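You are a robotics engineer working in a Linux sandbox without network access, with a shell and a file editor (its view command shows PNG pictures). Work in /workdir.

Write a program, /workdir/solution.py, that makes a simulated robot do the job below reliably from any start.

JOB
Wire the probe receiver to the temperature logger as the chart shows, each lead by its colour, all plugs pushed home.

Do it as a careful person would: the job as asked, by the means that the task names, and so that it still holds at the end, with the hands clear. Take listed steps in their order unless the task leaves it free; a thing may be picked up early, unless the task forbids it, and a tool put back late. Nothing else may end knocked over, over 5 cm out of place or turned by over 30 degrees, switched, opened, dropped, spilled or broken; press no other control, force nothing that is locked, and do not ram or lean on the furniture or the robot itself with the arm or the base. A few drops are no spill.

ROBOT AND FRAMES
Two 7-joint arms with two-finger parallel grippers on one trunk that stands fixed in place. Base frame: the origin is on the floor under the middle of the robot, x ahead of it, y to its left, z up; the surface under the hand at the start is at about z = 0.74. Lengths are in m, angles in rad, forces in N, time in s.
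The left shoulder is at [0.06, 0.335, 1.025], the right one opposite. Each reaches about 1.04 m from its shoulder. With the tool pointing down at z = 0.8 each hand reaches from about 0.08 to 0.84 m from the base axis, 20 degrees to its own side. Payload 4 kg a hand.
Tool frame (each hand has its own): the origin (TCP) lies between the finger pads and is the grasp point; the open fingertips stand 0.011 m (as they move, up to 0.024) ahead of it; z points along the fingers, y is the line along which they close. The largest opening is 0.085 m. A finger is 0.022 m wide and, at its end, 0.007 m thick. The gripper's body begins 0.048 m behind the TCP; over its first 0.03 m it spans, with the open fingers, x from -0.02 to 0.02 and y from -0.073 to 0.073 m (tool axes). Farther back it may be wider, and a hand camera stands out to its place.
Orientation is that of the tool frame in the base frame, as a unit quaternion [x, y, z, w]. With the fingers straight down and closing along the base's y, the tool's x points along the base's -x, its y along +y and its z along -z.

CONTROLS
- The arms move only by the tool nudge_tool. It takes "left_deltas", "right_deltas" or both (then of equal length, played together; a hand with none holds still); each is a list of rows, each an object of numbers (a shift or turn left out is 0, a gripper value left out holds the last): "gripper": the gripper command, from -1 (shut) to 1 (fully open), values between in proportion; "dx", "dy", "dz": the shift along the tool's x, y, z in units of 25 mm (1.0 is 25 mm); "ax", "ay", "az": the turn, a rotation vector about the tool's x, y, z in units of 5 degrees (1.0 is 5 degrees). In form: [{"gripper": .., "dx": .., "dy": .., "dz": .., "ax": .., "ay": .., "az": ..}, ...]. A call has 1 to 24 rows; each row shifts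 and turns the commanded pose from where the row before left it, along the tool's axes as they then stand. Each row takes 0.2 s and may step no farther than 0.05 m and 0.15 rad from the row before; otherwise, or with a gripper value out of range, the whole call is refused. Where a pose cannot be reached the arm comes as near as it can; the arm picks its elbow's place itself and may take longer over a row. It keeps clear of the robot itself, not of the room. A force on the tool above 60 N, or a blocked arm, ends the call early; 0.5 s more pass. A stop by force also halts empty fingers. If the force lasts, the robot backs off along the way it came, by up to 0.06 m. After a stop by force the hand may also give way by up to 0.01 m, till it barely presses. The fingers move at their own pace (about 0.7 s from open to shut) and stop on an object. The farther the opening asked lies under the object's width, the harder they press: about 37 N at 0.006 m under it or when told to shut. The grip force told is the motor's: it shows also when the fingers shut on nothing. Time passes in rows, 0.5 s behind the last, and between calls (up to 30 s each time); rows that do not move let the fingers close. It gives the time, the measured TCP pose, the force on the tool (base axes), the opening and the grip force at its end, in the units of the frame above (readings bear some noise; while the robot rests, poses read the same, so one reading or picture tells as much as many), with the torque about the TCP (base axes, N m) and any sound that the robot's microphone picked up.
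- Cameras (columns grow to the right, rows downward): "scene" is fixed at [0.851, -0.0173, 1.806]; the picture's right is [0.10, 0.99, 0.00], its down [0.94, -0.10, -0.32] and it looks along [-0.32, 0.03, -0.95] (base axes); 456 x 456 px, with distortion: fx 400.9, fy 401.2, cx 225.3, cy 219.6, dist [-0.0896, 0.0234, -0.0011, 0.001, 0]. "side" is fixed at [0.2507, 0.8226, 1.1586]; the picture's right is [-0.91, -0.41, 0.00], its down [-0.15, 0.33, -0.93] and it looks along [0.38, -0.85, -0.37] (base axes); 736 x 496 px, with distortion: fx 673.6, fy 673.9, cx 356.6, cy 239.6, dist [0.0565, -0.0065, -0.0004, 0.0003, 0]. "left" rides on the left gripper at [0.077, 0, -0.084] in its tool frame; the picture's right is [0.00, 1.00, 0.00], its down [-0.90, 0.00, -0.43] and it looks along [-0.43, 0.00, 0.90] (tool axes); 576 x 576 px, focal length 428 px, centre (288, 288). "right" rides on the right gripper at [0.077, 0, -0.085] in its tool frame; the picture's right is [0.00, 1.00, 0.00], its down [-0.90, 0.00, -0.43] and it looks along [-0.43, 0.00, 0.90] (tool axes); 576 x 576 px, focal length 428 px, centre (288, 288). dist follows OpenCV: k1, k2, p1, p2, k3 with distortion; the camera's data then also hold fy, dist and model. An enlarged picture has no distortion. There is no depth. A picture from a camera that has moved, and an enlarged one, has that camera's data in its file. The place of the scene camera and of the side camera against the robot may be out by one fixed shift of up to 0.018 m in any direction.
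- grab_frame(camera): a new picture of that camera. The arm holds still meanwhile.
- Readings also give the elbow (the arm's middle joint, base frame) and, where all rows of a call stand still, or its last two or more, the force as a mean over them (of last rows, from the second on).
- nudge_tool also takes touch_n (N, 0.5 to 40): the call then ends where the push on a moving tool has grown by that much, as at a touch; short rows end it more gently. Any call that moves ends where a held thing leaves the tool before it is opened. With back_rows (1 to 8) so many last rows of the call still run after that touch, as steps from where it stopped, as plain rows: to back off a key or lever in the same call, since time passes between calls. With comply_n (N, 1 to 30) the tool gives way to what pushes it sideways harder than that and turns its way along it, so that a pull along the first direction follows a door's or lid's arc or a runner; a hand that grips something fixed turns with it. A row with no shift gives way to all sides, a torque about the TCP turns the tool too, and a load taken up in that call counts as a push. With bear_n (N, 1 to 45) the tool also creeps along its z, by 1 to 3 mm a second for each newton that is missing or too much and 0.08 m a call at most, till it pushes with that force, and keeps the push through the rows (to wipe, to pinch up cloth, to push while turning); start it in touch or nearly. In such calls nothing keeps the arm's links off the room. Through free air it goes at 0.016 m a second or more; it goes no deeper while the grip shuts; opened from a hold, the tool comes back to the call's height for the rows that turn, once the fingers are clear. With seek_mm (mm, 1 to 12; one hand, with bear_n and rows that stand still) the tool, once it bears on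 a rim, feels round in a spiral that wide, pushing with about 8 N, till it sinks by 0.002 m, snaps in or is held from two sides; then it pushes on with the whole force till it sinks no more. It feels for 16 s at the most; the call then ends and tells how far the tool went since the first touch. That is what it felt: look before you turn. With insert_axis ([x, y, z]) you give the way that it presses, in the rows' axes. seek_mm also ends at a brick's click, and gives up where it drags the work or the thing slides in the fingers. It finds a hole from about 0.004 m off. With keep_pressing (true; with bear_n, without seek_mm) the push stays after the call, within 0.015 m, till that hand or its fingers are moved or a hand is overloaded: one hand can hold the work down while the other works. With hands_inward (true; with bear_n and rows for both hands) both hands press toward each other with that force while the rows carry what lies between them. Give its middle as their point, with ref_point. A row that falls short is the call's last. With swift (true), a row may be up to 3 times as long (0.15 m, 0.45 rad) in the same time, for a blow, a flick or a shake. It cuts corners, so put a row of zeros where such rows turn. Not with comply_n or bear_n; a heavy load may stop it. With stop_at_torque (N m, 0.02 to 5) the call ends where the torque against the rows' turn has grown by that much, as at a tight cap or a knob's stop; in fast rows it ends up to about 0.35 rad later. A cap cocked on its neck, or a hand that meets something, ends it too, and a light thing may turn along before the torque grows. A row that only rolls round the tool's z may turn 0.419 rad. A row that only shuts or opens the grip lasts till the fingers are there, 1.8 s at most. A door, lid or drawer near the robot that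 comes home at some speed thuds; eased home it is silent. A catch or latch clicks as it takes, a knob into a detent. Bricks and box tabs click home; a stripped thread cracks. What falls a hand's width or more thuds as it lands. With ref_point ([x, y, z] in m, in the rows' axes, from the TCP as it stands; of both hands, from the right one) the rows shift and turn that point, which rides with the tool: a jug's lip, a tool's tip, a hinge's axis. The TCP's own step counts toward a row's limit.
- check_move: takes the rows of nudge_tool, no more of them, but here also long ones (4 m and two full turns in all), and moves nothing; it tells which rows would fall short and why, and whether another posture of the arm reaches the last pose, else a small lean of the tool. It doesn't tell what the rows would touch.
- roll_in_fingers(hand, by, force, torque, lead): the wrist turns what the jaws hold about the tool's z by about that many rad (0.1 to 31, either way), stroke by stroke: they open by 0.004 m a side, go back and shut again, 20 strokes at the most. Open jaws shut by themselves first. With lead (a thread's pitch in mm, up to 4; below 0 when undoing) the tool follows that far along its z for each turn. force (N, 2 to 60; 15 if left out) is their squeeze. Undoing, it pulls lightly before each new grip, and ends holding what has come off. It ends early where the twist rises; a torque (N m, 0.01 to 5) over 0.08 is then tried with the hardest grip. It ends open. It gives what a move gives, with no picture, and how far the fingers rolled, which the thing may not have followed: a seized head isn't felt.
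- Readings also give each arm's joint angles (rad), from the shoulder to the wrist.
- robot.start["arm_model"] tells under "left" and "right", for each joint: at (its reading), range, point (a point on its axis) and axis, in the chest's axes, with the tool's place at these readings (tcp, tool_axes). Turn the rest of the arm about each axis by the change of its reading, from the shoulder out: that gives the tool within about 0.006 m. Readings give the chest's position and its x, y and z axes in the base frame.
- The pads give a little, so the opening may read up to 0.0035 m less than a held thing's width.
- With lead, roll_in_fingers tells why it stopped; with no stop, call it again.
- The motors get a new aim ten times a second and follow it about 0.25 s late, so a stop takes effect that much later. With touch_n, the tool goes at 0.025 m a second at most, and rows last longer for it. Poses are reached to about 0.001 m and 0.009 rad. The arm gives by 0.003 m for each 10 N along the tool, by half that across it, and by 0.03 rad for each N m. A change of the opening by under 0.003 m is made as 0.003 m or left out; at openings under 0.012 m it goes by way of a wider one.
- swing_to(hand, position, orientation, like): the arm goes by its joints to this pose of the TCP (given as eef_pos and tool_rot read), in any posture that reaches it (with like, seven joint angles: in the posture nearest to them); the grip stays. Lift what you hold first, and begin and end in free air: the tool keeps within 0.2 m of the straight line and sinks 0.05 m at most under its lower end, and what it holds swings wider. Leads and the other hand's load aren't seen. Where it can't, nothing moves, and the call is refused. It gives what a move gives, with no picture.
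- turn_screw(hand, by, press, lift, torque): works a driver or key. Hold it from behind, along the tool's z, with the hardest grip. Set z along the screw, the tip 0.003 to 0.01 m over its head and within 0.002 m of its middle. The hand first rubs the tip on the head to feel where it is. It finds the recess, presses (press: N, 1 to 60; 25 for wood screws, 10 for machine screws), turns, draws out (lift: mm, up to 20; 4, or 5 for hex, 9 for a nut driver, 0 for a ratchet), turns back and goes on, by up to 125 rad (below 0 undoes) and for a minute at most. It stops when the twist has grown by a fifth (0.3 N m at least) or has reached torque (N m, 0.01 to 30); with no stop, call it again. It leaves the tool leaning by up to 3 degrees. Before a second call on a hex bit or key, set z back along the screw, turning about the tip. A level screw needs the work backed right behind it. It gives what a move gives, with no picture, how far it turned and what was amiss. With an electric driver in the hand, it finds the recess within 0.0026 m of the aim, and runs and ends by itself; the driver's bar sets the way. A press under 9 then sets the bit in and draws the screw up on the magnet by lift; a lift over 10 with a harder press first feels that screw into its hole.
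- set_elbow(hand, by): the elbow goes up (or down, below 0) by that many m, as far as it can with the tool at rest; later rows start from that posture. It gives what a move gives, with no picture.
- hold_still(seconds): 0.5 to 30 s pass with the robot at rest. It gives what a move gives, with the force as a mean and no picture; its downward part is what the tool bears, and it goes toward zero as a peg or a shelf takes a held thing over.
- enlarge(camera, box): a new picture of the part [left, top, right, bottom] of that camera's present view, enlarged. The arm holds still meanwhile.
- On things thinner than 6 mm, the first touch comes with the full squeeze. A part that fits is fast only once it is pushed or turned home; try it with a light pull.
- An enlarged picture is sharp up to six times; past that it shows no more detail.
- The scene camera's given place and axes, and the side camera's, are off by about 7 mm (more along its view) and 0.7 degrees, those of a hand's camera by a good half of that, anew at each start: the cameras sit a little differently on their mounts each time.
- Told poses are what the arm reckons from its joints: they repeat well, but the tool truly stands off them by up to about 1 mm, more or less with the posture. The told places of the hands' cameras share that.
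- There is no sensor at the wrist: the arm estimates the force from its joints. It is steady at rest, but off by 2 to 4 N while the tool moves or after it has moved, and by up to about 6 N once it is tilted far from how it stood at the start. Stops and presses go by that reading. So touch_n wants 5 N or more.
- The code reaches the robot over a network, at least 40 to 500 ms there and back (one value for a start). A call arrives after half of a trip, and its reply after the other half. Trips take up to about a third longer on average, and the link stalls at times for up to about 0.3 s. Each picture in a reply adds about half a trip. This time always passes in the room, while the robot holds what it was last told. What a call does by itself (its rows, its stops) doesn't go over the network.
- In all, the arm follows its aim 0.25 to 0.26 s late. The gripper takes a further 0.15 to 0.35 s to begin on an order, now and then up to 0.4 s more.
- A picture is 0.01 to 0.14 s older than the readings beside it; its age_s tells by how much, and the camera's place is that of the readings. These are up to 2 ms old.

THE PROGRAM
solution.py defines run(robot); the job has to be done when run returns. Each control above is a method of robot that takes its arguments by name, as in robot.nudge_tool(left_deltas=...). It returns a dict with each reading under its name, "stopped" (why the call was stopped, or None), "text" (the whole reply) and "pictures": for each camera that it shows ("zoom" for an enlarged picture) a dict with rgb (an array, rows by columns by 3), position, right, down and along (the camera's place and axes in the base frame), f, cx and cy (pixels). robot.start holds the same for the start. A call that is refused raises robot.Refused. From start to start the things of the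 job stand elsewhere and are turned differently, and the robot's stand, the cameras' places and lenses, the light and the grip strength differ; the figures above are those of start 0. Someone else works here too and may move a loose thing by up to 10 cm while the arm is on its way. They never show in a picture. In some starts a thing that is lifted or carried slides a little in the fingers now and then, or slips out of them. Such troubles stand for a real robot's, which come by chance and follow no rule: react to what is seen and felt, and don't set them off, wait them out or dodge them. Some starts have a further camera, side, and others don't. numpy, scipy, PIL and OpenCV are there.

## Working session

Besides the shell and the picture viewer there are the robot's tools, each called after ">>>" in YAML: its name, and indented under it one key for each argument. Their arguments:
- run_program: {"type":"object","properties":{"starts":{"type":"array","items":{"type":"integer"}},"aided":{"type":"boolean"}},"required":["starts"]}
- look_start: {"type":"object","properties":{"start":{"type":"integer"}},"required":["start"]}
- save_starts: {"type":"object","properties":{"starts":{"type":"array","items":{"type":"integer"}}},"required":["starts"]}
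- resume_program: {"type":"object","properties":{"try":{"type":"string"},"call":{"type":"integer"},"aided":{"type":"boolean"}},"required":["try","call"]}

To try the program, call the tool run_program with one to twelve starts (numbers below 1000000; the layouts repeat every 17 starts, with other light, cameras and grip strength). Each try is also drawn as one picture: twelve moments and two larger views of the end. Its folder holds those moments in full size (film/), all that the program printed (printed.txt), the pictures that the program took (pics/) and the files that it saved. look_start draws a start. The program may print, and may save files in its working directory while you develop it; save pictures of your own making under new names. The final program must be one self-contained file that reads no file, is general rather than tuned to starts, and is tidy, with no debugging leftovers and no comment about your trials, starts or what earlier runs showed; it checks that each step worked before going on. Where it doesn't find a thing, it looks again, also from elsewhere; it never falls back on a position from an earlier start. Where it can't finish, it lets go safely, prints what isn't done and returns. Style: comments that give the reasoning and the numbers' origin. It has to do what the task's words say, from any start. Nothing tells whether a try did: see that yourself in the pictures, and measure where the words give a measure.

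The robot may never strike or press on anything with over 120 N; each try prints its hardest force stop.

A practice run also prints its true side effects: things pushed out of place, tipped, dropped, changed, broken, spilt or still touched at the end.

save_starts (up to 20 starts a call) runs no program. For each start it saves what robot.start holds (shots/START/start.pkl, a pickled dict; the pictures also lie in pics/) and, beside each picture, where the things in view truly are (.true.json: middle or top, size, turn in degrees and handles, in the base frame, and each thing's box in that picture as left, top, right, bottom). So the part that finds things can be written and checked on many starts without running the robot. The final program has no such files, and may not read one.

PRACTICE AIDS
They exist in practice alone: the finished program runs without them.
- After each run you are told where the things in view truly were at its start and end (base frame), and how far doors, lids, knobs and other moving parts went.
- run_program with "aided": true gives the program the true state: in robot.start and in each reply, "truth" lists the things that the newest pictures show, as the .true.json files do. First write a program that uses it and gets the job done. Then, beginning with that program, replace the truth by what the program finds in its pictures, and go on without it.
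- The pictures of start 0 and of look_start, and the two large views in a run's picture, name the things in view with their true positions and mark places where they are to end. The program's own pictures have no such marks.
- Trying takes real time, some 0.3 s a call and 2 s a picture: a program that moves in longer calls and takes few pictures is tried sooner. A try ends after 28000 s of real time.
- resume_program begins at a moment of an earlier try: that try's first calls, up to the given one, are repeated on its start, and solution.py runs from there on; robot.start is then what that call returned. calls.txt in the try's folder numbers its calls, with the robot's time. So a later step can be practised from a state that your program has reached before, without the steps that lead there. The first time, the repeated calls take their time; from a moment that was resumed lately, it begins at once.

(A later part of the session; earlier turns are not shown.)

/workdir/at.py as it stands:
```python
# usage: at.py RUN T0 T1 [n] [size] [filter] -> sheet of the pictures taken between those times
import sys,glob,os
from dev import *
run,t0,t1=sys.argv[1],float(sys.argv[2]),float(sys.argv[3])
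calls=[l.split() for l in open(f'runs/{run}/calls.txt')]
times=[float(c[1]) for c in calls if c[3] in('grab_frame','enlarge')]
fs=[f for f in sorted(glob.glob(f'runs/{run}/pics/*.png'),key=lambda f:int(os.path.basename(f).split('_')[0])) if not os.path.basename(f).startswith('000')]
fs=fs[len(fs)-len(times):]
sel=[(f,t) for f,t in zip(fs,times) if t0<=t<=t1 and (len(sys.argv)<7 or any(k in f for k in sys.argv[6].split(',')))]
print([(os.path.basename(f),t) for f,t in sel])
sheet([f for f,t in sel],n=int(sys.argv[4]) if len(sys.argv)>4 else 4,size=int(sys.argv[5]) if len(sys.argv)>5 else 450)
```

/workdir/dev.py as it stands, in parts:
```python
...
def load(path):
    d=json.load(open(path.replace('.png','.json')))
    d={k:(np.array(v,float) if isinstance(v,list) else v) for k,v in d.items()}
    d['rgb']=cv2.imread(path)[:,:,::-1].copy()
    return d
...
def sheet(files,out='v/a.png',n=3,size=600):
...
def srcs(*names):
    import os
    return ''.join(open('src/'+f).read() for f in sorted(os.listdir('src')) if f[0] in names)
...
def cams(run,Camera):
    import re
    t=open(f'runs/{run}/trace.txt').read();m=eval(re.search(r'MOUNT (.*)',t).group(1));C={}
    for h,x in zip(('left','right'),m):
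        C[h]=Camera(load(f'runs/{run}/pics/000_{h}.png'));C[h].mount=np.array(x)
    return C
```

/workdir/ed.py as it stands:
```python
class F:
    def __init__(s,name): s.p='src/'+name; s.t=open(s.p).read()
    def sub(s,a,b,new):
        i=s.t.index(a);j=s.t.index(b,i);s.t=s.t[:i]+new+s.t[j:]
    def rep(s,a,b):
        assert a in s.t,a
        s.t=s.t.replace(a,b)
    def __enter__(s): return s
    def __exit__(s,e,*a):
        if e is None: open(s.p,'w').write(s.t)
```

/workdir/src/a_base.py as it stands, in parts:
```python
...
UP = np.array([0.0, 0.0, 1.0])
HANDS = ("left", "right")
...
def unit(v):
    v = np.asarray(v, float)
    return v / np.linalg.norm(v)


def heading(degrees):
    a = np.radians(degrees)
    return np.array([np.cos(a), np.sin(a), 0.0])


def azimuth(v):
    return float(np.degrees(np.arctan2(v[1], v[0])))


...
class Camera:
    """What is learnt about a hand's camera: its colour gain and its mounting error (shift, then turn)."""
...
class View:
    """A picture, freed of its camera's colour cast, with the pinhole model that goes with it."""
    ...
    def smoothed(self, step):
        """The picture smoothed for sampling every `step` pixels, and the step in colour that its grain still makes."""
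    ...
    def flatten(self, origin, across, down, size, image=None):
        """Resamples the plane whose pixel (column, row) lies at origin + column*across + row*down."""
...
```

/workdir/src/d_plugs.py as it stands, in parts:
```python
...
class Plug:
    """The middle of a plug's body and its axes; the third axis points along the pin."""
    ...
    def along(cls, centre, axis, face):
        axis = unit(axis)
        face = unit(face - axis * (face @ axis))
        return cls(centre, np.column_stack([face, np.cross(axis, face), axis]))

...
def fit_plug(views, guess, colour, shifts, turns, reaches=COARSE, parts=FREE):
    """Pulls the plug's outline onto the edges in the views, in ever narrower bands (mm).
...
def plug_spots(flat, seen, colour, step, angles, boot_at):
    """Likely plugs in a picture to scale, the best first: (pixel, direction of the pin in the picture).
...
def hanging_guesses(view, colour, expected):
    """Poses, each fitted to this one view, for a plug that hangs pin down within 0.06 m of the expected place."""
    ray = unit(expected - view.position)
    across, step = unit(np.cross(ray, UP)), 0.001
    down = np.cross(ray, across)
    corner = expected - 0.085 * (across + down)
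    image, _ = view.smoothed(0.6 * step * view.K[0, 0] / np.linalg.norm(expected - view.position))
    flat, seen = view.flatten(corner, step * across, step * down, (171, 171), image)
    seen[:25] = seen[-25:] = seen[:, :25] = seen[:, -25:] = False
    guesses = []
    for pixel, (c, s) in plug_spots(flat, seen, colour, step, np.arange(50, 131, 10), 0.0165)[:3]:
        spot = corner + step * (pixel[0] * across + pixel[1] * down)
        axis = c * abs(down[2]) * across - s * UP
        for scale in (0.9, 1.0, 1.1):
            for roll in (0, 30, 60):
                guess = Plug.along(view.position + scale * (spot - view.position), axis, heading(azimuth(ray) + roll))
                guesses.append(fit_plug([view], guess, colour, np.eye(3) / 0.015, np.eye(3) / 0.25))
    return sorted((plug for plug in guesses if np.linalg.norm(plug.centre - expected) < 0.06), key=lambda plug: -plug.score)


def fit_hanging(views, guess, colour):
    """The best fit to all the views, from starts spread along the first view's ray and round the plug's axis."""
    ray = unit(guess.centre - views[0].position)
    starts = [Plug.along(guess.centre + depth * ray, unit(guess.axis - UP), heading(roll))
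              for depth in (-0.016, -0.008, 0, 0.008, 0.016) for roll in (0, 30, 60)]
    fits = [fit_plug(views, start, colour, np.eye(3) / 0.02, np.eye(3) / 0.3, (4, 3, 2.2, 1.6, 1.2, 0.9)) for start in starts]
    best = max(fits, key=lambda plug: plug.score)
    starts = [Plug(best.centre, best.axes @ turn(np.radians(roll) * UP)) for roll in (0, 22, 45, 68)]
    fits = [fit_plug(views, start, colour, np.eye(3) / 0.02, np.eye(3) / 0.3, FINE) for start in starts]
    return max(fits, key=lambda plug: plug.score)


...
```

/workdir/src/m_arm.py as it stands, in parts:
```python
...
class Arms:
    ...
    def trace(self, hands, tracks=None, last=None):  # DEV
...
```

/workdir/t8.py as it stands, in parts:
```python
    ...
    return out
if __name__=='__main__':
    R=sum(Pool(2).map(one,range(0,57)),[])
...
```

```bash
cd /workdir && N=10 W=170 ./sm.sh $(cd runs; ls -d 025_*)
```

```text
## 025_start0 485 818.5 s nudge_tool | All leads are wired as the chart shows. 
green@48 yellow@152 white@256 blue@365 purple@462 orange@565 red@674 
HELD left in tool [ 5.1  0.2 13.1] tip [22.7  0.3 34.9] angle 38.9 clear 1.8 score 0.89 width 0.014 False
  snaps: 18 28 28 18 18 18 13 18 18 23 28 23 18 23  grip 37.5   gaps: -1.0 0.2  minscore 0.92 enters 14
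## 025_start10 519 1012.9 s nudge_tool | All leads are wired as the chart shows. 
green@52 yellow@165 white@284 blue@412 purple@578 orange@700 red@859 
  snaps: 13 23 23 13 E 23 28 18 18 13 18 13 18 23  grip 37.8   gaps: -0.3 0.4  minscore 0.93 enters 14
## 025_start103 518 988.5 s nudge_tool | All leads are wired as the chart shows. 
green@52 yellow@166 white@322 blue@442 purple@598 orange@721 red@844 
  snaps: 23 18 28 23 23 18 18 18 28 23 23 23 23 23  grip 39.7   gaps: -0.7 0.3  minscore 0.87 enters 14
## 025_start105 504 899.7 s nudge_tool | All leads are wired as the chart shows. 
green@48 yellow@196 white@305 blue@412 purple@516 orange@625 red@773 
  snaps: 23 18 18 23 18 18 18 13 18 23 28 23 23 13  grip 38.3   gaps: -0.7 0.2  minscore 0.93 enters 14
## 025_start11 521 919.2 s nudge_tool | All leads are wired as the chart shows. 
green@47 yellow@151 white@318 blue@437 purple@545 orange@659 red@776 
  snaps: 18 13 39 18 23 18 18 18 18 23 23 23 28 18  grip 34.9   gaps: -0.2 0.6  minscore 0.94 enters 15
## 025_start13 581 1019.3 s nudge_tool | All leads are wired as the chart shows. 
green@49 yellow@151 
   NOTE 167.0 ["stopped in row 6 (left hand): the force on the tool changed by as much as was asked; the commanded pose now lies on the row's line, as far along as the to
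TROUBLE 167.0 pick a move was stopped
white@306 
TROUBLE 355.5 take_hanging the hanging plug is not to be seen
TROUBLE 376.7 take_hanging the plug does not hang free
blue@503 
HELD left in tool [ 2.9  1.3 15.1] tip [21.   1.1 36.5] angle 40.2 clear 2.0 score 0.90 width 0.014 False
TROUBLE 570.8 set_in a plug has slid in the fingers
purple@660 orange@763 red@870 
  snaps: 23 18 28 23 18 18 18 18 18 18 23 23 18 18  grip 31.2   gaps: -0.4 0.3  minscore 0.89 enters 15
## 025_start14 480 841.4 s nudge_tool | All leads are wired as the chart shows. 
green@47 yellow@146 white@251 blue@392 purple@493 orange@602 red@710 
  snaps: 13 18 18 18 13 18 13 13 28 13 23 13 18 18  grip 29.9   gaps: -0.1 0.9  minscore 0.91 enters 14
## 025_start16 526 922.5 s nudge_tool | All leads are wired as the chart shows. 
green@48 yellow@149 white@264 blue@372 purple@523 orange@628 red@743 
  snaps: 18 23 E 18 18 23 28 28 18 28 18 23 23 23  grip 26.7   gaps: -0.2 0.5  minscore 0.93 enters 15
## 025_start4 539 986.0 s nudge_tool | All leads are wired as the chart shows. 
TROUBLE 47.9 survey the sightings of the sockets disagree
green@86 yellow@193 white@308 blue@427 purple@537 orange@669 
HELD left in tool [-3.6  0.9 25.7] tip [20.6  0.9 39.8] angle 59.6 clear 2.3 score 0.93 width 0.014 False
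TROUBLE 754.1 set_in a pin did not find its hole
red@854 
  snaps: 18 23 23 23 23 18 18 23 39 18 23 18 13 18  grip 40.2   gaps: -1.1 0.4  minscore 0.93 enters 16
## 025_start6 477 829.0 s nudge_tool | All leads are wired as the chart shows. 
green@48 yellow@150 white@254 blue@362 purple@468 orange@573 red@692 
  snaps: 23 18 18 23 18 13 23 23 18 18 18 28 18 18  grip 30.8   gaps: -0.4 0.1  minscore 0.88 enters 14
## 025_start8 525 883.3 s nudge_tool | All leads are wired as the chart shows. 
green@48 yellow@145 white@251 blue@362 purple@468 orange@604 red@710 
HELD left in tool [ 3.1 -0.9 14.1] tip [20.8 -0.8 35.9] angle 39.0 clear 1.4 score 0.93 width 0.0139 False
TROUBLE 775.1 set_in a plug has slid in the fingers
  snaps: 23 13 23 23 28 13 28 18 28 18 23 23 18 23  grip 27.6   gaps: -0.4 0.3  minscore 0.90 enters 14
## 025_start9 552 1019.7 s nudge_tool | All leads are wired as the chart shows. 
green@50 yellow@157 white@268 
TROUBLE 319.4 take_hanging the hanging plug is not to be seen
blue@400 purple@592 orange@702 red@847 
  snaps: 23 13 18 23 18 13 23 23 28 13 18 28 23 23  grip 37.6   gaps: -0.6 0.4  minscore 0.92 enters 14
025_start0 |q1357| 0.9 0.8 1.0 2.0 q2min 0.32 / 1.1 0.9 2.4 2.4 q2min 0.09 steps PtsPtsPtsPtsPtsPtsPtpts
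025_start10 |q1357| 1.2 1.0 2.0 2.1 q2min 0.26 / 1.4 0.7 2.4 2.6 q2min 0.14 steps PtsPtsPtsPtptsPtsPtptsPts
025_start103 |q1357| 0.9 0.6 1.9 2.1 q2min 0.27 / 1.4 1.0 2.3 2.5 q2min 0.16 steps PtsPtptsPtsPtptsPtsPtsPts
025_start105 |q1357| 0.8 0.6 1.4 2.0 q2min 0.29 / 1.3 1.0 2.3 2.6 q2min 0.26 steps PtptsPtsPtsPtsPtsPtptsPts
025_start11 |q1357| 0.5 0.6 1.0 1.9 q2min 0.23 / 1.1 1.7 2.3 2.5 q2min 0.27 steps PtsPtptsPtsPtsPtsPtsPts
025_start13 |q1357| 1.1 1.0 1.9 3.1 q2min 0.21 / 1.0 1.7 2.3 2.5 q2min 0.18 steps PtsPPtptsPttlPtsPtsptsPtsPtsPts
025_start14 |q1357| 0.7 0.7 1.2 2.0 q2min 0.32 / 1.1 0.7 2.5 2.5 q2min 0.15 steps PtsPtsPtptsPtsPtsPtsPts
025_start16 |q1357| 1.0 0.9 1.1 2.1 q2min 0.30 / 1.4 0.7 2.3 2.3 q2min 0.12 steps PtsPtsPtsPtptsPtsPtsPtpts
025_start4 |q1357| 0.6 0.6 1.6 1.8 q2min 0.40 / 1.0 0.7 2.4 2.9 q2min 0.31 steps PtsPtsPtsPtsPtsPtsptsPts
025_start6 |q1357| 0.7 0.6 1.1 2.0 q2min 0.31 / 1.0 0.7 2.2 2.3 q2min 0.17 steps PtsPtsPtsPtsPtsPtsPts
025_start8 |q1357| 0.6 0.5 1.1 2.0 q2min 0.26 / 1.1 1.1 2.5 2.7 q2min 0.13 steps PtsPtsPtsPtsPtptsPtsPtspts
025_start9 |q1357| 0.9 0.6 1.9 2.0 q2min 0.28 / 1.4 0.9 2.6 2.4 q2min 0.28 steps PtsPtsPttsPtptsPtsPtptsPtpts
```

```bash
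cd /workdir && python - <<'E'
from dev import *
import glob
fs=[]
for r in sorted(glob.glob('runs/025_*')):
    f=sorted(glob.glob(f'{r}/pics/*right.png'),key=lambda f:int(f.split('/')[-1].split('_')[0]))[-1]
    im=cv2.imread(f); cv2.putText(im,r[9:],(5,20),0,0.7,(0,255,255),2)
    fs.append(im[:,:])
sheet(fs,n=4,size=480)
E
```

```text
(no output)
```

View /workdir/v/a.png

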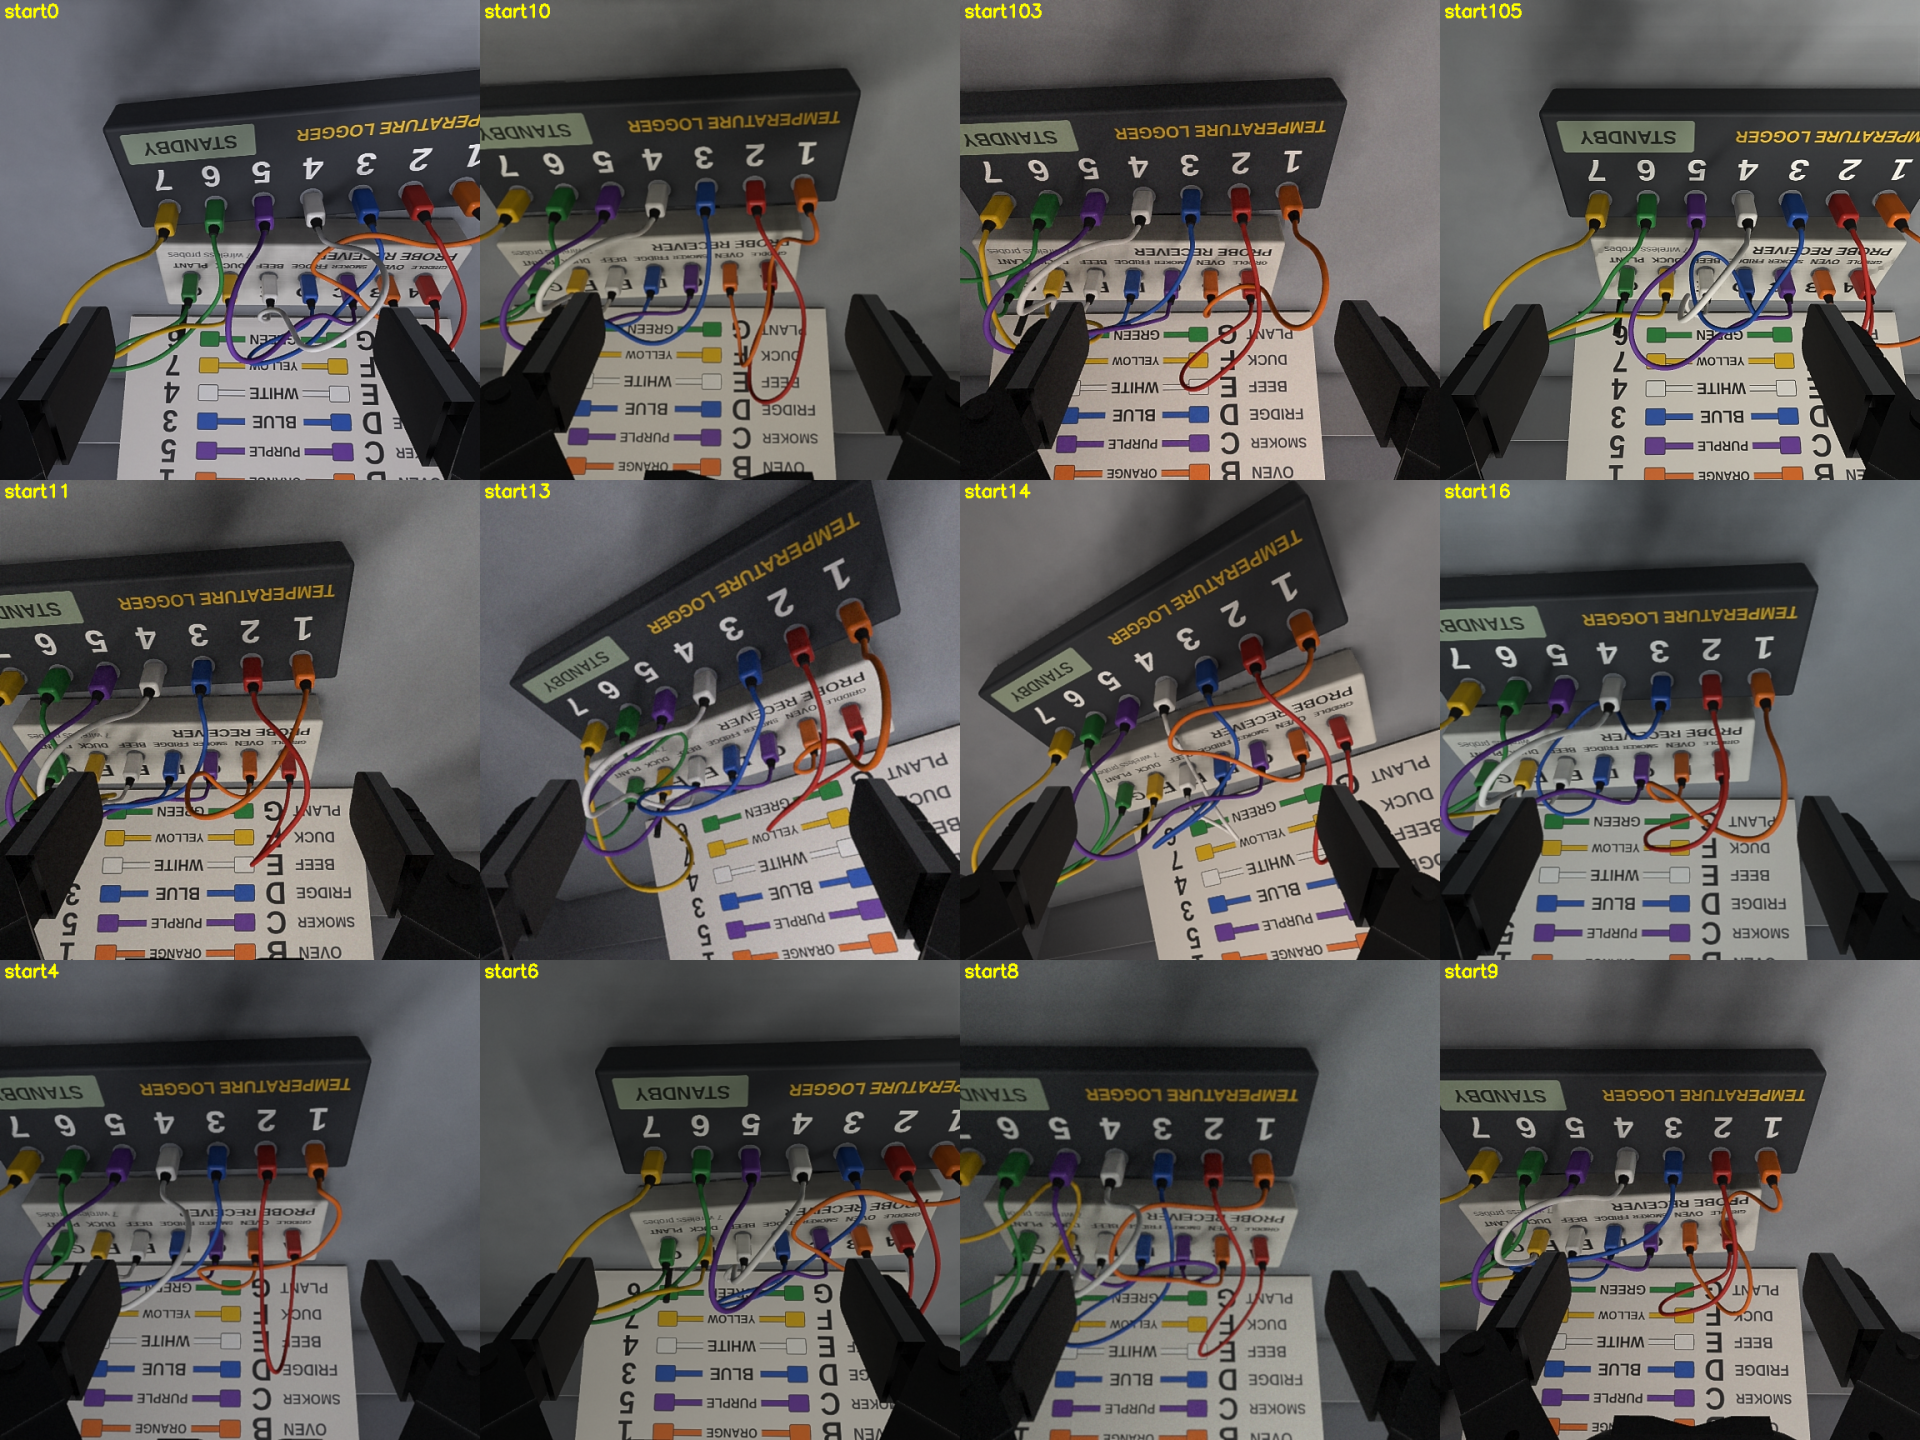

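```bash
cd /workdir && grep -B22 -A3 "TROUBLE 167.0" runs/025_start13/trace.txt | grep -v "pic \|STATE" | cut -c1-190; echo ......; sed -n '/===== white/,/===== blue/p' runs/025_start13/trace.txt | grep -v "pic \|STATE\|^   t \|^PUSH\|CHECK" | cut -c1-170 | head -30; python at.py 025_start13 151 420 5 380
```

```text
   t 148.8 right [ 0.4514 -0.1476  0.9629] [ 0.3 -0.2  0.1] F [0.6, -3.5, -0.5] w 0.026 q [ 0.37  0.18 -0.45  2.29  1.38  0.58  1.16]
   t 151.6 left [0.6001 0.2504 1.0204] [0.1 0.4 0.4] F [1.4, 0.5, 1.9] w 0.026 q [ 0.09  0.63  0.09  1.07 -0.22  1.51 -1.22]
   t 151.6 right [ 0.4799 -0.2201  1.0202] [-0.1 -0.1  0.2] F [-0.4, 0.4, -0.4] w 0.026 q [ 0.06  0.34 -0.44  1.59  0.33  1.25  1.52]
===== yellow 151.6
STEP 151.6 pick ()
   t 156.3 left [0.6664 0.3096 1.0822] [-0.9 -0.4 -0.3] F [0.5, 0.4, -0.5] w 0.0853 q [-0.03  0.44 -0.11  1.25  0.08  1.06 -0.09]
   t 156.3 right [ 0.667  -0.3104  1.0835] [-0.3 -0.4  1. ] F [-1.4, -1.5, -1.1] w 0.0853 q [ 0.06  0.44  0.04  1.25 -0.    1.07 -0.03]
TRACK receiver match 0.56 moved 1.8
TRACK logger match 0.27 moved 2.9
LYING 0.30 left cross room 0.068 yellow [0.4152 0.1403 0.7514] [-0.9768  0.0425 -0.2097] tilt 77.9 roll 85 score 0.96 None
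LYING 0.27 left along room 0.007 yellow [0.709  0.0836 0.7469] [ 0.9972 -0.0733 -0.0177] tilt 89.0 roll 79 score 0.95 None
LYING 0.54 left cross room 0.008 yellow [0.709  0.0836 0.7469] [ 0.9972 -0.0733 -0.0177] tilt 89.0 roll 79 score 0.95 None
   berth [0. 0. 0.]
   t 163.2 left [0.6557 0.0869 0.8408] [-0.1 -0.7  0.6] F [1.1, -0.5, 0.3] w 0.0396 q [ 1.07  0.9   0.81  1.94  0.46 -0.29 -1.16]
CLOSE yellow [0.7091 0.0826 0.7471] [ 0.9957 -0.0914 -0.0162] tilt 89.1 roll 26 score 0.93 None
   t 165.2 left [0.6931 0.0836 0.7868] [ 0.1 -0.5  0.1] F [1.9, 0.3, -0.7] w 0.0236 q [ 0.98  1.06  0.76  1.82  0.42 -0.36 -1.16]
   t 167.0 left [0.693  0.0843 0.7768] [-0.   0.2 10.1] F [1.8, 0.8, -0.6] w 0.0236 q [ 0.99  1.09  0.77  1.82  0.39 -0.38 -1.15]
   NOTE 167.0 ["stopped in row 6 (left hand): the force on the tool changed by as much as was asked; the commanded pose now lies on the row's line, as far along as the tool got"]
TROUBLE 167.0 pick a move was stopped
   t 168.7 left [0.6932 0.0844 0.777 ]  F [4.0, -0.2, -0.5] w 0.0348 q [ 0.99  1.09  0.77  1.82  0.39 -0.38 -1.15]
......
===== white 306.0
STEP 306.0 pick ()
TRACK receiver match 0.52 moved 2.9
TRACK logger match 0.24 moved 1.8
LYING 0.00 left along room 0.077 white [0.7545 0.2306 0.7468] [ 0.999  -0.043  -0.0122] tilt 89.3 roll 71 score 0.97 None
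LYING 0.30 left cross room 0.066 white [0.7545 0.2306 0.7468] [ 0.999  -0.043  -0.0122] tilt 89.3 roll 71 score 0.97 None
LYING 0.30 left cross room 0.135 white [0.4586 0.2648 0.7493] [-0.9931  0.0879 -0.0774] tilt 85.6 roll 59 score 0.97 None
   berth [0. 0. 0.]
CLOSE white [0.7546 0.2301 0.7472] [ 0.998  -0.0422 -0.0461] tilt 87.4 roll 49 score 0.98 None
HELD left in tool [-3.2  0.7 25.3] tip [15.3  0.9 46.4] angle 41.2 clear 5.6 score 0.79 width 0.014 True
STEP 327.0 take_hanging ('right',)
   twistless yaw -156.22954640350346 plane -36.131797743991214
TROUBLE 355.5 take_hanging the hanging plug is not to be seen
STEP 362.2 take_hanging ('right',)
   twistless yaw -156.22954640350346 plane -36.131797743991214
GUESS white [0.4074 0.0266 0.8495] [-0.5622  0.4739 -0.6778] tilt 47.3 roll 35 score 0.54 None
HANG white [0.4092 0.0262 0.8482] [-0.8126  0.2024 -0.5465] tilt 56.9 roll 54 score 0.39 None
   hang miss [-0.0236  0.0118  0.0648] exit [0.1454 0.7655 0.6268]
TROUBLE 376.7 take_hanging the plug does not hang free
STEP 384.2 lay_down ('left',)
STEP 397.8 pick ()
TRACK receiver match 0.54 moved 2.1
TRACK logger match 0.25 moved 1.8
LYING 0.09 right along room 0.080 white [0.4095 0.1649 0.747 ] [0.5525 0.83   0.0769] tilt 94.4 roll 67 score 0.85 None
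LYING 0.39 left cross room 0.071 white [0.4095 0.1649 0.747 ] [0.5525 0.83   0.0769] tilt 94.4 roll 67 score 0.85 None
LYING 0.00 left along room 0.053 white [ 0.4078 -0.0961  0.747 ] [ 0.2683 -0.9603 -0.0765] tilt 85.6 roll 71 score 0.92 None
LYING 0.30 right cross room 0.058 white [ 0.4078 -0.0961  0.747 ] [ 0.2683 -0.9603 -0.0765] tilt 85.6 roll 71 score 0.92 None
   berth [-0.  0.  0.]
CLOSE white [ 0.4082 -0.0982  0.7497] [ 0.1147 -0.9258 -0.3601] tilt 68.9 roll 6 score 0.95 None
HELD left in tool [ 1.9  1.3 22.6] tip [19.9  1.1 44. ] angle 40.2 clear 7.0 score 0.90 width 0.014 True
[('105_scene.png', 151.7), ('107_left.png', 156.4), ('108_right.png', 156.6), ('111_zoom.png', 163.3), ('114_left.png', 167.1), ('115_right.png', 167.2), ('116_scene.png', 167.3), ('121_left.png', 176.5), ('122_right.png', 176.6), ('124_zoom.png', 183.5), ('137_zoom.png', 210.1), ('139_zoom.png', 210.4), ('141_zoom.png', 212.3), ('147_zoom.png', 220.4), ('158_zoom.png', 245.7), ('159_zoom.png', 246.1), ('161_zoom.png', 247.8), ('167_zoom.png', 252.5), ('170_zoom.png', 258.8), ('172_zoom.png', 262.1), ('175_scene.png', 265.2), ('176_zoom.png', 265.3), ('177_zoom.png', 265.5), ('178_zoom.png', 265.6), ('179_zoom.png', 266.1), ('201_zoom.png', 296.6), ('204_zoom.png', 299.5), ('207_scene.png', 306.1), ('210_left.png', 313.9), ('211_right.png', 314.1), ('213_zoom.png', 320.4), ('219_zoom.png', 327.1), ('221_scene.png', 331.4), ('230_zoom.png', 355.6), ('231_left.png', 356.2), ('232_right.png', 356.3), ('233_scene.png', 356.5), ('240_zoom.png', 374.5), ('241_zoom.png', 375.1), ('244_zoom.png', 376.8), ('245_left.png', 377.4), ('246_right.png', 377.5), ('247_scene.png', 377.6), ('256_scene.png', 397.9), ('259_left.png', 404.9), ('260_right.png', 405.0), ('262_zoom.png', 413.4)]
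```

```bash
cd /workdir && python - <<'E'
from dev import *
p='runs/025_start13/pics/'
sheet([p+f for f in '111_zoom.png 114_left.png 116_scene.png 221_scene.png 230_zoom.png 231_left.png 232_right.png 233_scene.png 241_zoom.png 245_left.png 246_right.png 247_scene.png'.split()],n=4,size=470)
E
```

```text
(no output)
```

View /workdir/v/a.png

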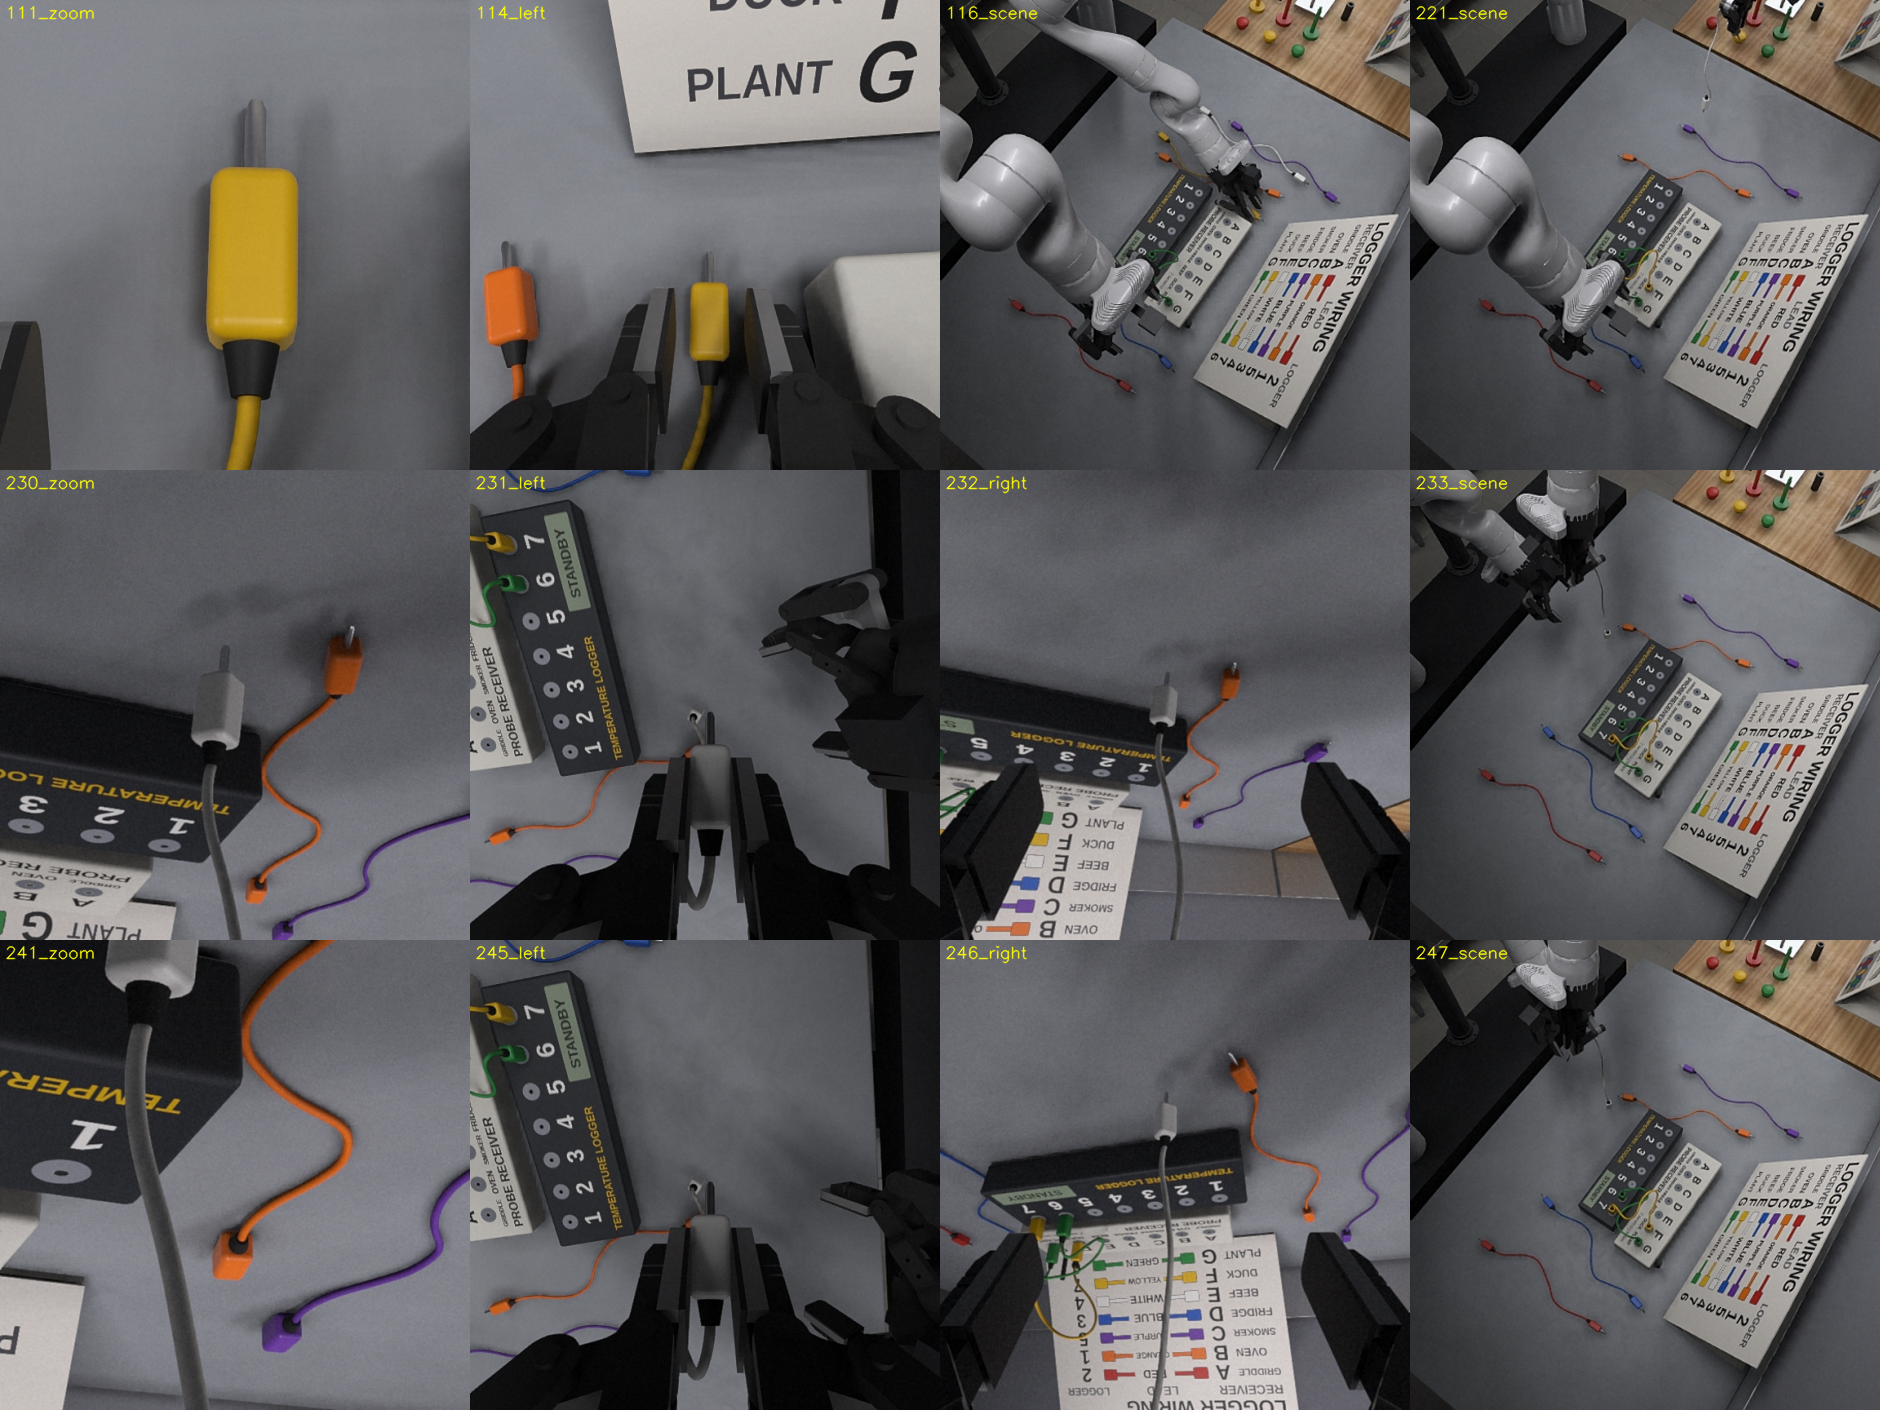

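```bash
cd /workdir && grep -B3 -A3 "TROUBLE 319" runs/025_start9/trace.txt | cut -c1-170; python at.py 025_start9 318 320; cat > t15.py <<'E'
import sys,re,time
from dev import *
exec(srcs('a','b','d','e','l'))
def cams(run):
    c={h:Camera(load(f'runs/{run}/pics/000_{h}.png')) if 0 else None for h in HANDS}
    import pickle,glob
    st=pickle.load(open(sorted(glob.glob(f'runs/{run}/state_*.pkl'),key=lambda f:float(f.split('state_')[1][:-4]))[-1],'rb'))
    for h,(g,m) in st['cameras'].items():
        c[h]=Camera({'rgb':np.ones((576,576,3))}); c[h].gain,c[h].mount=g,m
    return c
def state(run,t):
    fs=sorted(glob.glob(f'runs/{run}/state_*.pkl'),key=lambda f:float(f.split('state_')[1][:-4]))
    return pickle.load(open([f for f in fs if float(f.split('state_')[1][:-4])<=t][-1],'rb'))
if __name__=='__main__':
    ims=[]
    for run,pic,t in (('025_start13','230_zoom',355),('025_start13','240_zoom',374),('025_start9',sys.argv[1],319)):
        view=View(load(f'runs/{run}/pics/{pic}.png'),cams(run)['right'])
        expected=state(run,t)['station']+0.055*UP
        ray = unit(expected - view.position)
        across, step = unit(np.cross(ray, UP)), 0.001
        down = np.cross(ray, across)
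        corner = expected - 0.085 * (across + down)
        image, _ = view.smoothed(0.6 * step * view.K[0, 0] / np.linalg.norm(expected - view.position))
        flat, seen = view.flatten(corner, step * across, step * down, (171, 171), image)
        seen[:25] = seen[-25:] = seen[:, :25] = seen[:, -25:] = False
        im=cv2.resize(flat[:,:,::-1].clip(0,255).astype(np.uint8),None,fx=3,fy=3)
        for k,(p,d) in enumerate(plug_spots(flat, seen, 'white', step, np.arange(50, 131, 10), 0.0165)):
            cv2.putText(im,str(k),tuple(int(v) for v in p*3),0,0.6,(0,0,255),2)
        ims.append(im)
        print(expected,[(g.centre,round(g.score,2)) for g in hanging_guesses(view,'white',expected)[:2]])
    sheet(ims,n=3,size=513)
E
```

```text
   t 316.5 left [ 0.438  -0.0308  1.0572] [-0.5  0.3 -0.1] F [0.8, -1.1, -2.6] w 0.014 q [ 0.34  0.52 -0.58  1.23  0.14  1.36  0.88]
   t 319.4 left [ 0.4384 -0.0304  1.0805] [-0.1  0.7 -0.5] F [-0.1, -0.7, -2.7] w 0.014 q [ 0.35  0.51 -0.58  1.17  0.14  1.42  0.88]
   pic 46
TROUBLE 319.4 take_hanging the hanging plug is not to be seen
   pic 47
   pic 48
   t 322.6 right [ 0.3674 -0.0122  0.8972]  F [-0.8, -2.2, -1.7] w 0.0347 q [ 0.58  0.37 -0.54  2.21  1.29  0.52  1.32]
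[('200_zoom.png', 319.6)]
```

```bash
cd /workdir && python t15.py 200_zoom
```

```text
[0.41  0.02  0.795] [(array([0.4242, 0.0337, 0.84  ]), 0.5), (array([0.4288, 0.0362, 0.8378]), 0.49)]
[0.41  0.02  0.795] [(array([0.4074, 0.0266, 0.8495]), 0.54), (array([0.4064, 0.0263, 0.8501]), 0.51)]
[0.45  0.02  0.795] [(array([0.4832, 0.0338, 0.7805]), 0.48), (array([0.4809, 0.0331, 0.7821]), 0.47)]
```

View /workdir/v/a.png

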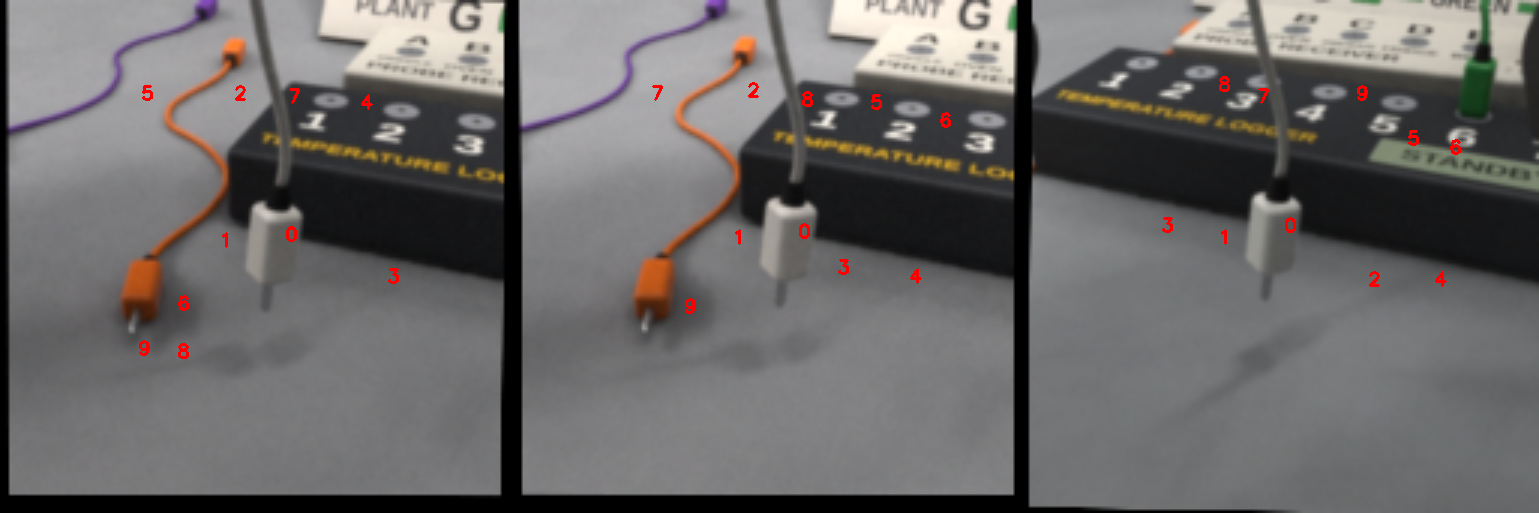

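```bash
cd /workdir && python - <<'E'
from ed import F
with F('d_plugs.py') as f:
    f.sub('''    guesses = []
    for pixel, (c, s) in plug_spots(flat, seen, colour, step, np.arange(50''','def fit_hanging','''    # A dark box behind the plug passes for its boot and draws the spot aside, so upright starts beside it are tried too.
    starts = []
    for pixel, (c, s) in plug_spots(flat, seen, colour, step, np.arange(50, 131, 10), 0.0165)[:3]:
        spot = corner + step * (pixel[0] * across + pixel[1] * down)
        starts += [(spot, c * abs(down[2]) * across - s * UP)] + [(spot + aside * across, -UP) for aside in (-0.004, 0, 0.004)]

    def fitted(starts, scales, rolls):
        plugs = [Plug.along(view.position + scale * (spot - view.position), axis, heading(azimuth(ray) + roll))
                 for spot, axis in starts for scale in scales for roll in rolls]
        plugs = [fit_plug([view], plug, colour, np.eye(3) / 0.015, np.eye(3) / 0.25) for plug in plugs]
        return [plug for plug in plugs if np.linalg.norm(plug.centre - expected) < 0.06]

    guesses = fitted(starts, (0.9, 1.0, 1.1), (0, 45))
    return sorted(guesses, key=lambda plug: -plug.score)


''')
E
cat > t16.py <<'E'
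from t15 import *
import os
def pics(run):
    return [f for f in sorted(glob.glob(f'runs/{run}/pics/*.png'),key=lambda f:int(os.path.basename(f).split('_')[0])) if not os.path.basename(f).startswith('000') and 'scene' not in f]
def cases(run):
    P=pics(run); n=0;t=0;col=None;hand=None;out=[]
    L=open(f'runs/{run}/trace.txt').read().split('\n')
    for i,l in enumerate(L):
        p=l.split()
        if not p: continue
        if p[0]=='pic': n=int(p[1])
        if p[0]=='=====': col=p[1]
        if p[0]=='STEP': t=float(p[1]); hand='left' if 'left' in l else 'right'
        if p[0]=='GUESS' or 'hanging plug is not to' in l:
            h=[x for x in L[i:i+8] if x.startswith('HANG')]
            ref=np.array(re.search(r'\[([^\]]*)\]',h[0]).group(1).split(),float) if h else None
            out.append((P[n-1],t+0.05,col,hand,ref,float(re.search(r'score (\S+)',l).group(1)) if p[0]=='GUESS' else 0))
    return out
if __name__=='__main__':
  for run in sys.argv[1:]:
    C=cams(run); o=[]
    for f,t,col,hand,ref,old in cases(run):
        view=View(load(f),C[hand]); expected=state(run,t)['station']+0.055*UP
        t0=time.time(); g=hanging_guesses(view,col,expected)
        o.append('%s %.2f>%.2f(%s)'%(col[0],old,g[0].score if g else 0,'%.0f'%(1000*np.linalg.norm(g[0].centre-ref)) if g and ref is not None else '-'))
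    print(run,' '.join(o),'%.1fs'%(time.time()-t0))
E
python t16.py $(cd runs; ls -d 025_*)
```

```text
025_start0 g 0.99>0.99(2) y 0.90>0.90(3) w 0.88>0.87(3) b 0.99>0.99(2) p 0.87>0.87(2) o 0.96>0.96(2) r 0.98>0.98(4) r 0.98>0.98(2) 0.3s
025_start10 g 0.98>0.98(3) y 0.92>0.92(2) w 0.87>0.87(1) b 0.97>0.97(7) b 0.97>0.97(5) p 0.96>0.96(6) o 0.92>0.92(1) o 0.97>0.97(2) r 0.97>0.97(3) 0.3s
025_start103 g 0.97>0.97(7) y 0.92>0.92(1) y 0.95>0.95(1) w 0.86>0.86(1) b 0.97>0.97(3) b 0.98>0.98(2) p 0.96>0.96(1) o 0.94>0.94(2) r 0.98>0.98(5) 0.3s
025_start105 g 0.98>0.98(4) g 0.98>0.98(3) y 0.92>0.92(0) w 0.66>0.90(1) b 0.97>0.97(2) p 0.95>0.95(1) o 0.91>0.91(1) o 0.97>0.97(1) r 0.97>0.97(3) 0.3s
025_start11 g 0.99>0.99(2) y 0.95>0.95(1) y 0.96>0.96(4) w 0.88>0.88(1) b 0.99>0.99(3) p 0.90>0.90(1) o 0.90>0.90(2) r 0.98>0.98(1) 0.3s
025_start13 g 0.98>0.98(1) y 0.88>0.88(4) y 0.95>0.95(1) w 0.00>0.84(-) w 0.54>0.82(55) w 0.66>0.84(5) b 0.98>0.98(1) b 0.98>0.98(1) p 0.95>0.95(2) o 0.87>0.87(2) r 0.98>0.98(3) 0.3s
025_start14 g 0.98>0.98(6) y 0.97>0.97(2) w 0.89>0.89(8) w 0.77>0.77(9) b 0.98>0.98(3) p 0.98>0.98(1) o 0.95>0.95(1) r 0.97>0.97(5) 0.3s
025_start16 g 0.99>0.99(2) y 0.97>0.97(2) w 0.92>0.92(1) b 0.99>0.99(0) b 0.93>0.93(2) p 0.98>0.98(0) o 0.94>0.94(2) r 0.99>0.99(1) r 0.94>0.94(0) 0.4s
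025_start4 g 0.99>0.99(2) y 0.96>0.96(4) w 0.88>0.88(4) b 0.99>0.99(1) p 0.93>0.94(2) o 0.88>0.88(2) o 0.98>0.98(1) r 0.98>0.98(3) 0.3s
025_start6 g 0.97>0.97(4) y 0.89>0.89(3) w 0.86>0.86(0) b 0.97>0.97(2) p 0.90>0.90(1) o 0.89>0.89(1) r 0.96>0.96(2) 0.4s
025_start8 g 0.98>0.98(3) y 0.90>0.90(4) w 0.86>0.86(1) b 0.98>0.98(1) p 0.89>0.89(3) p 0.98>0.98(2) o 0.89>0.88(3) r 0.98>0.98(2) r 0.98>0.98(2) 0.4s
025_start9 g 0.98>0.98(3) y 0.89>0.89(2) w 0.00>0.87(-) w 0.54>0.87(1) b 0.97>0.97(2) b 0.94>0.94(2) p 0.93>0.93(4) o 0.91>0.91(2) o 0.97>0.97(0) r 0.98>0.98(4) r 0.99>0.99(3) 0.3s
```

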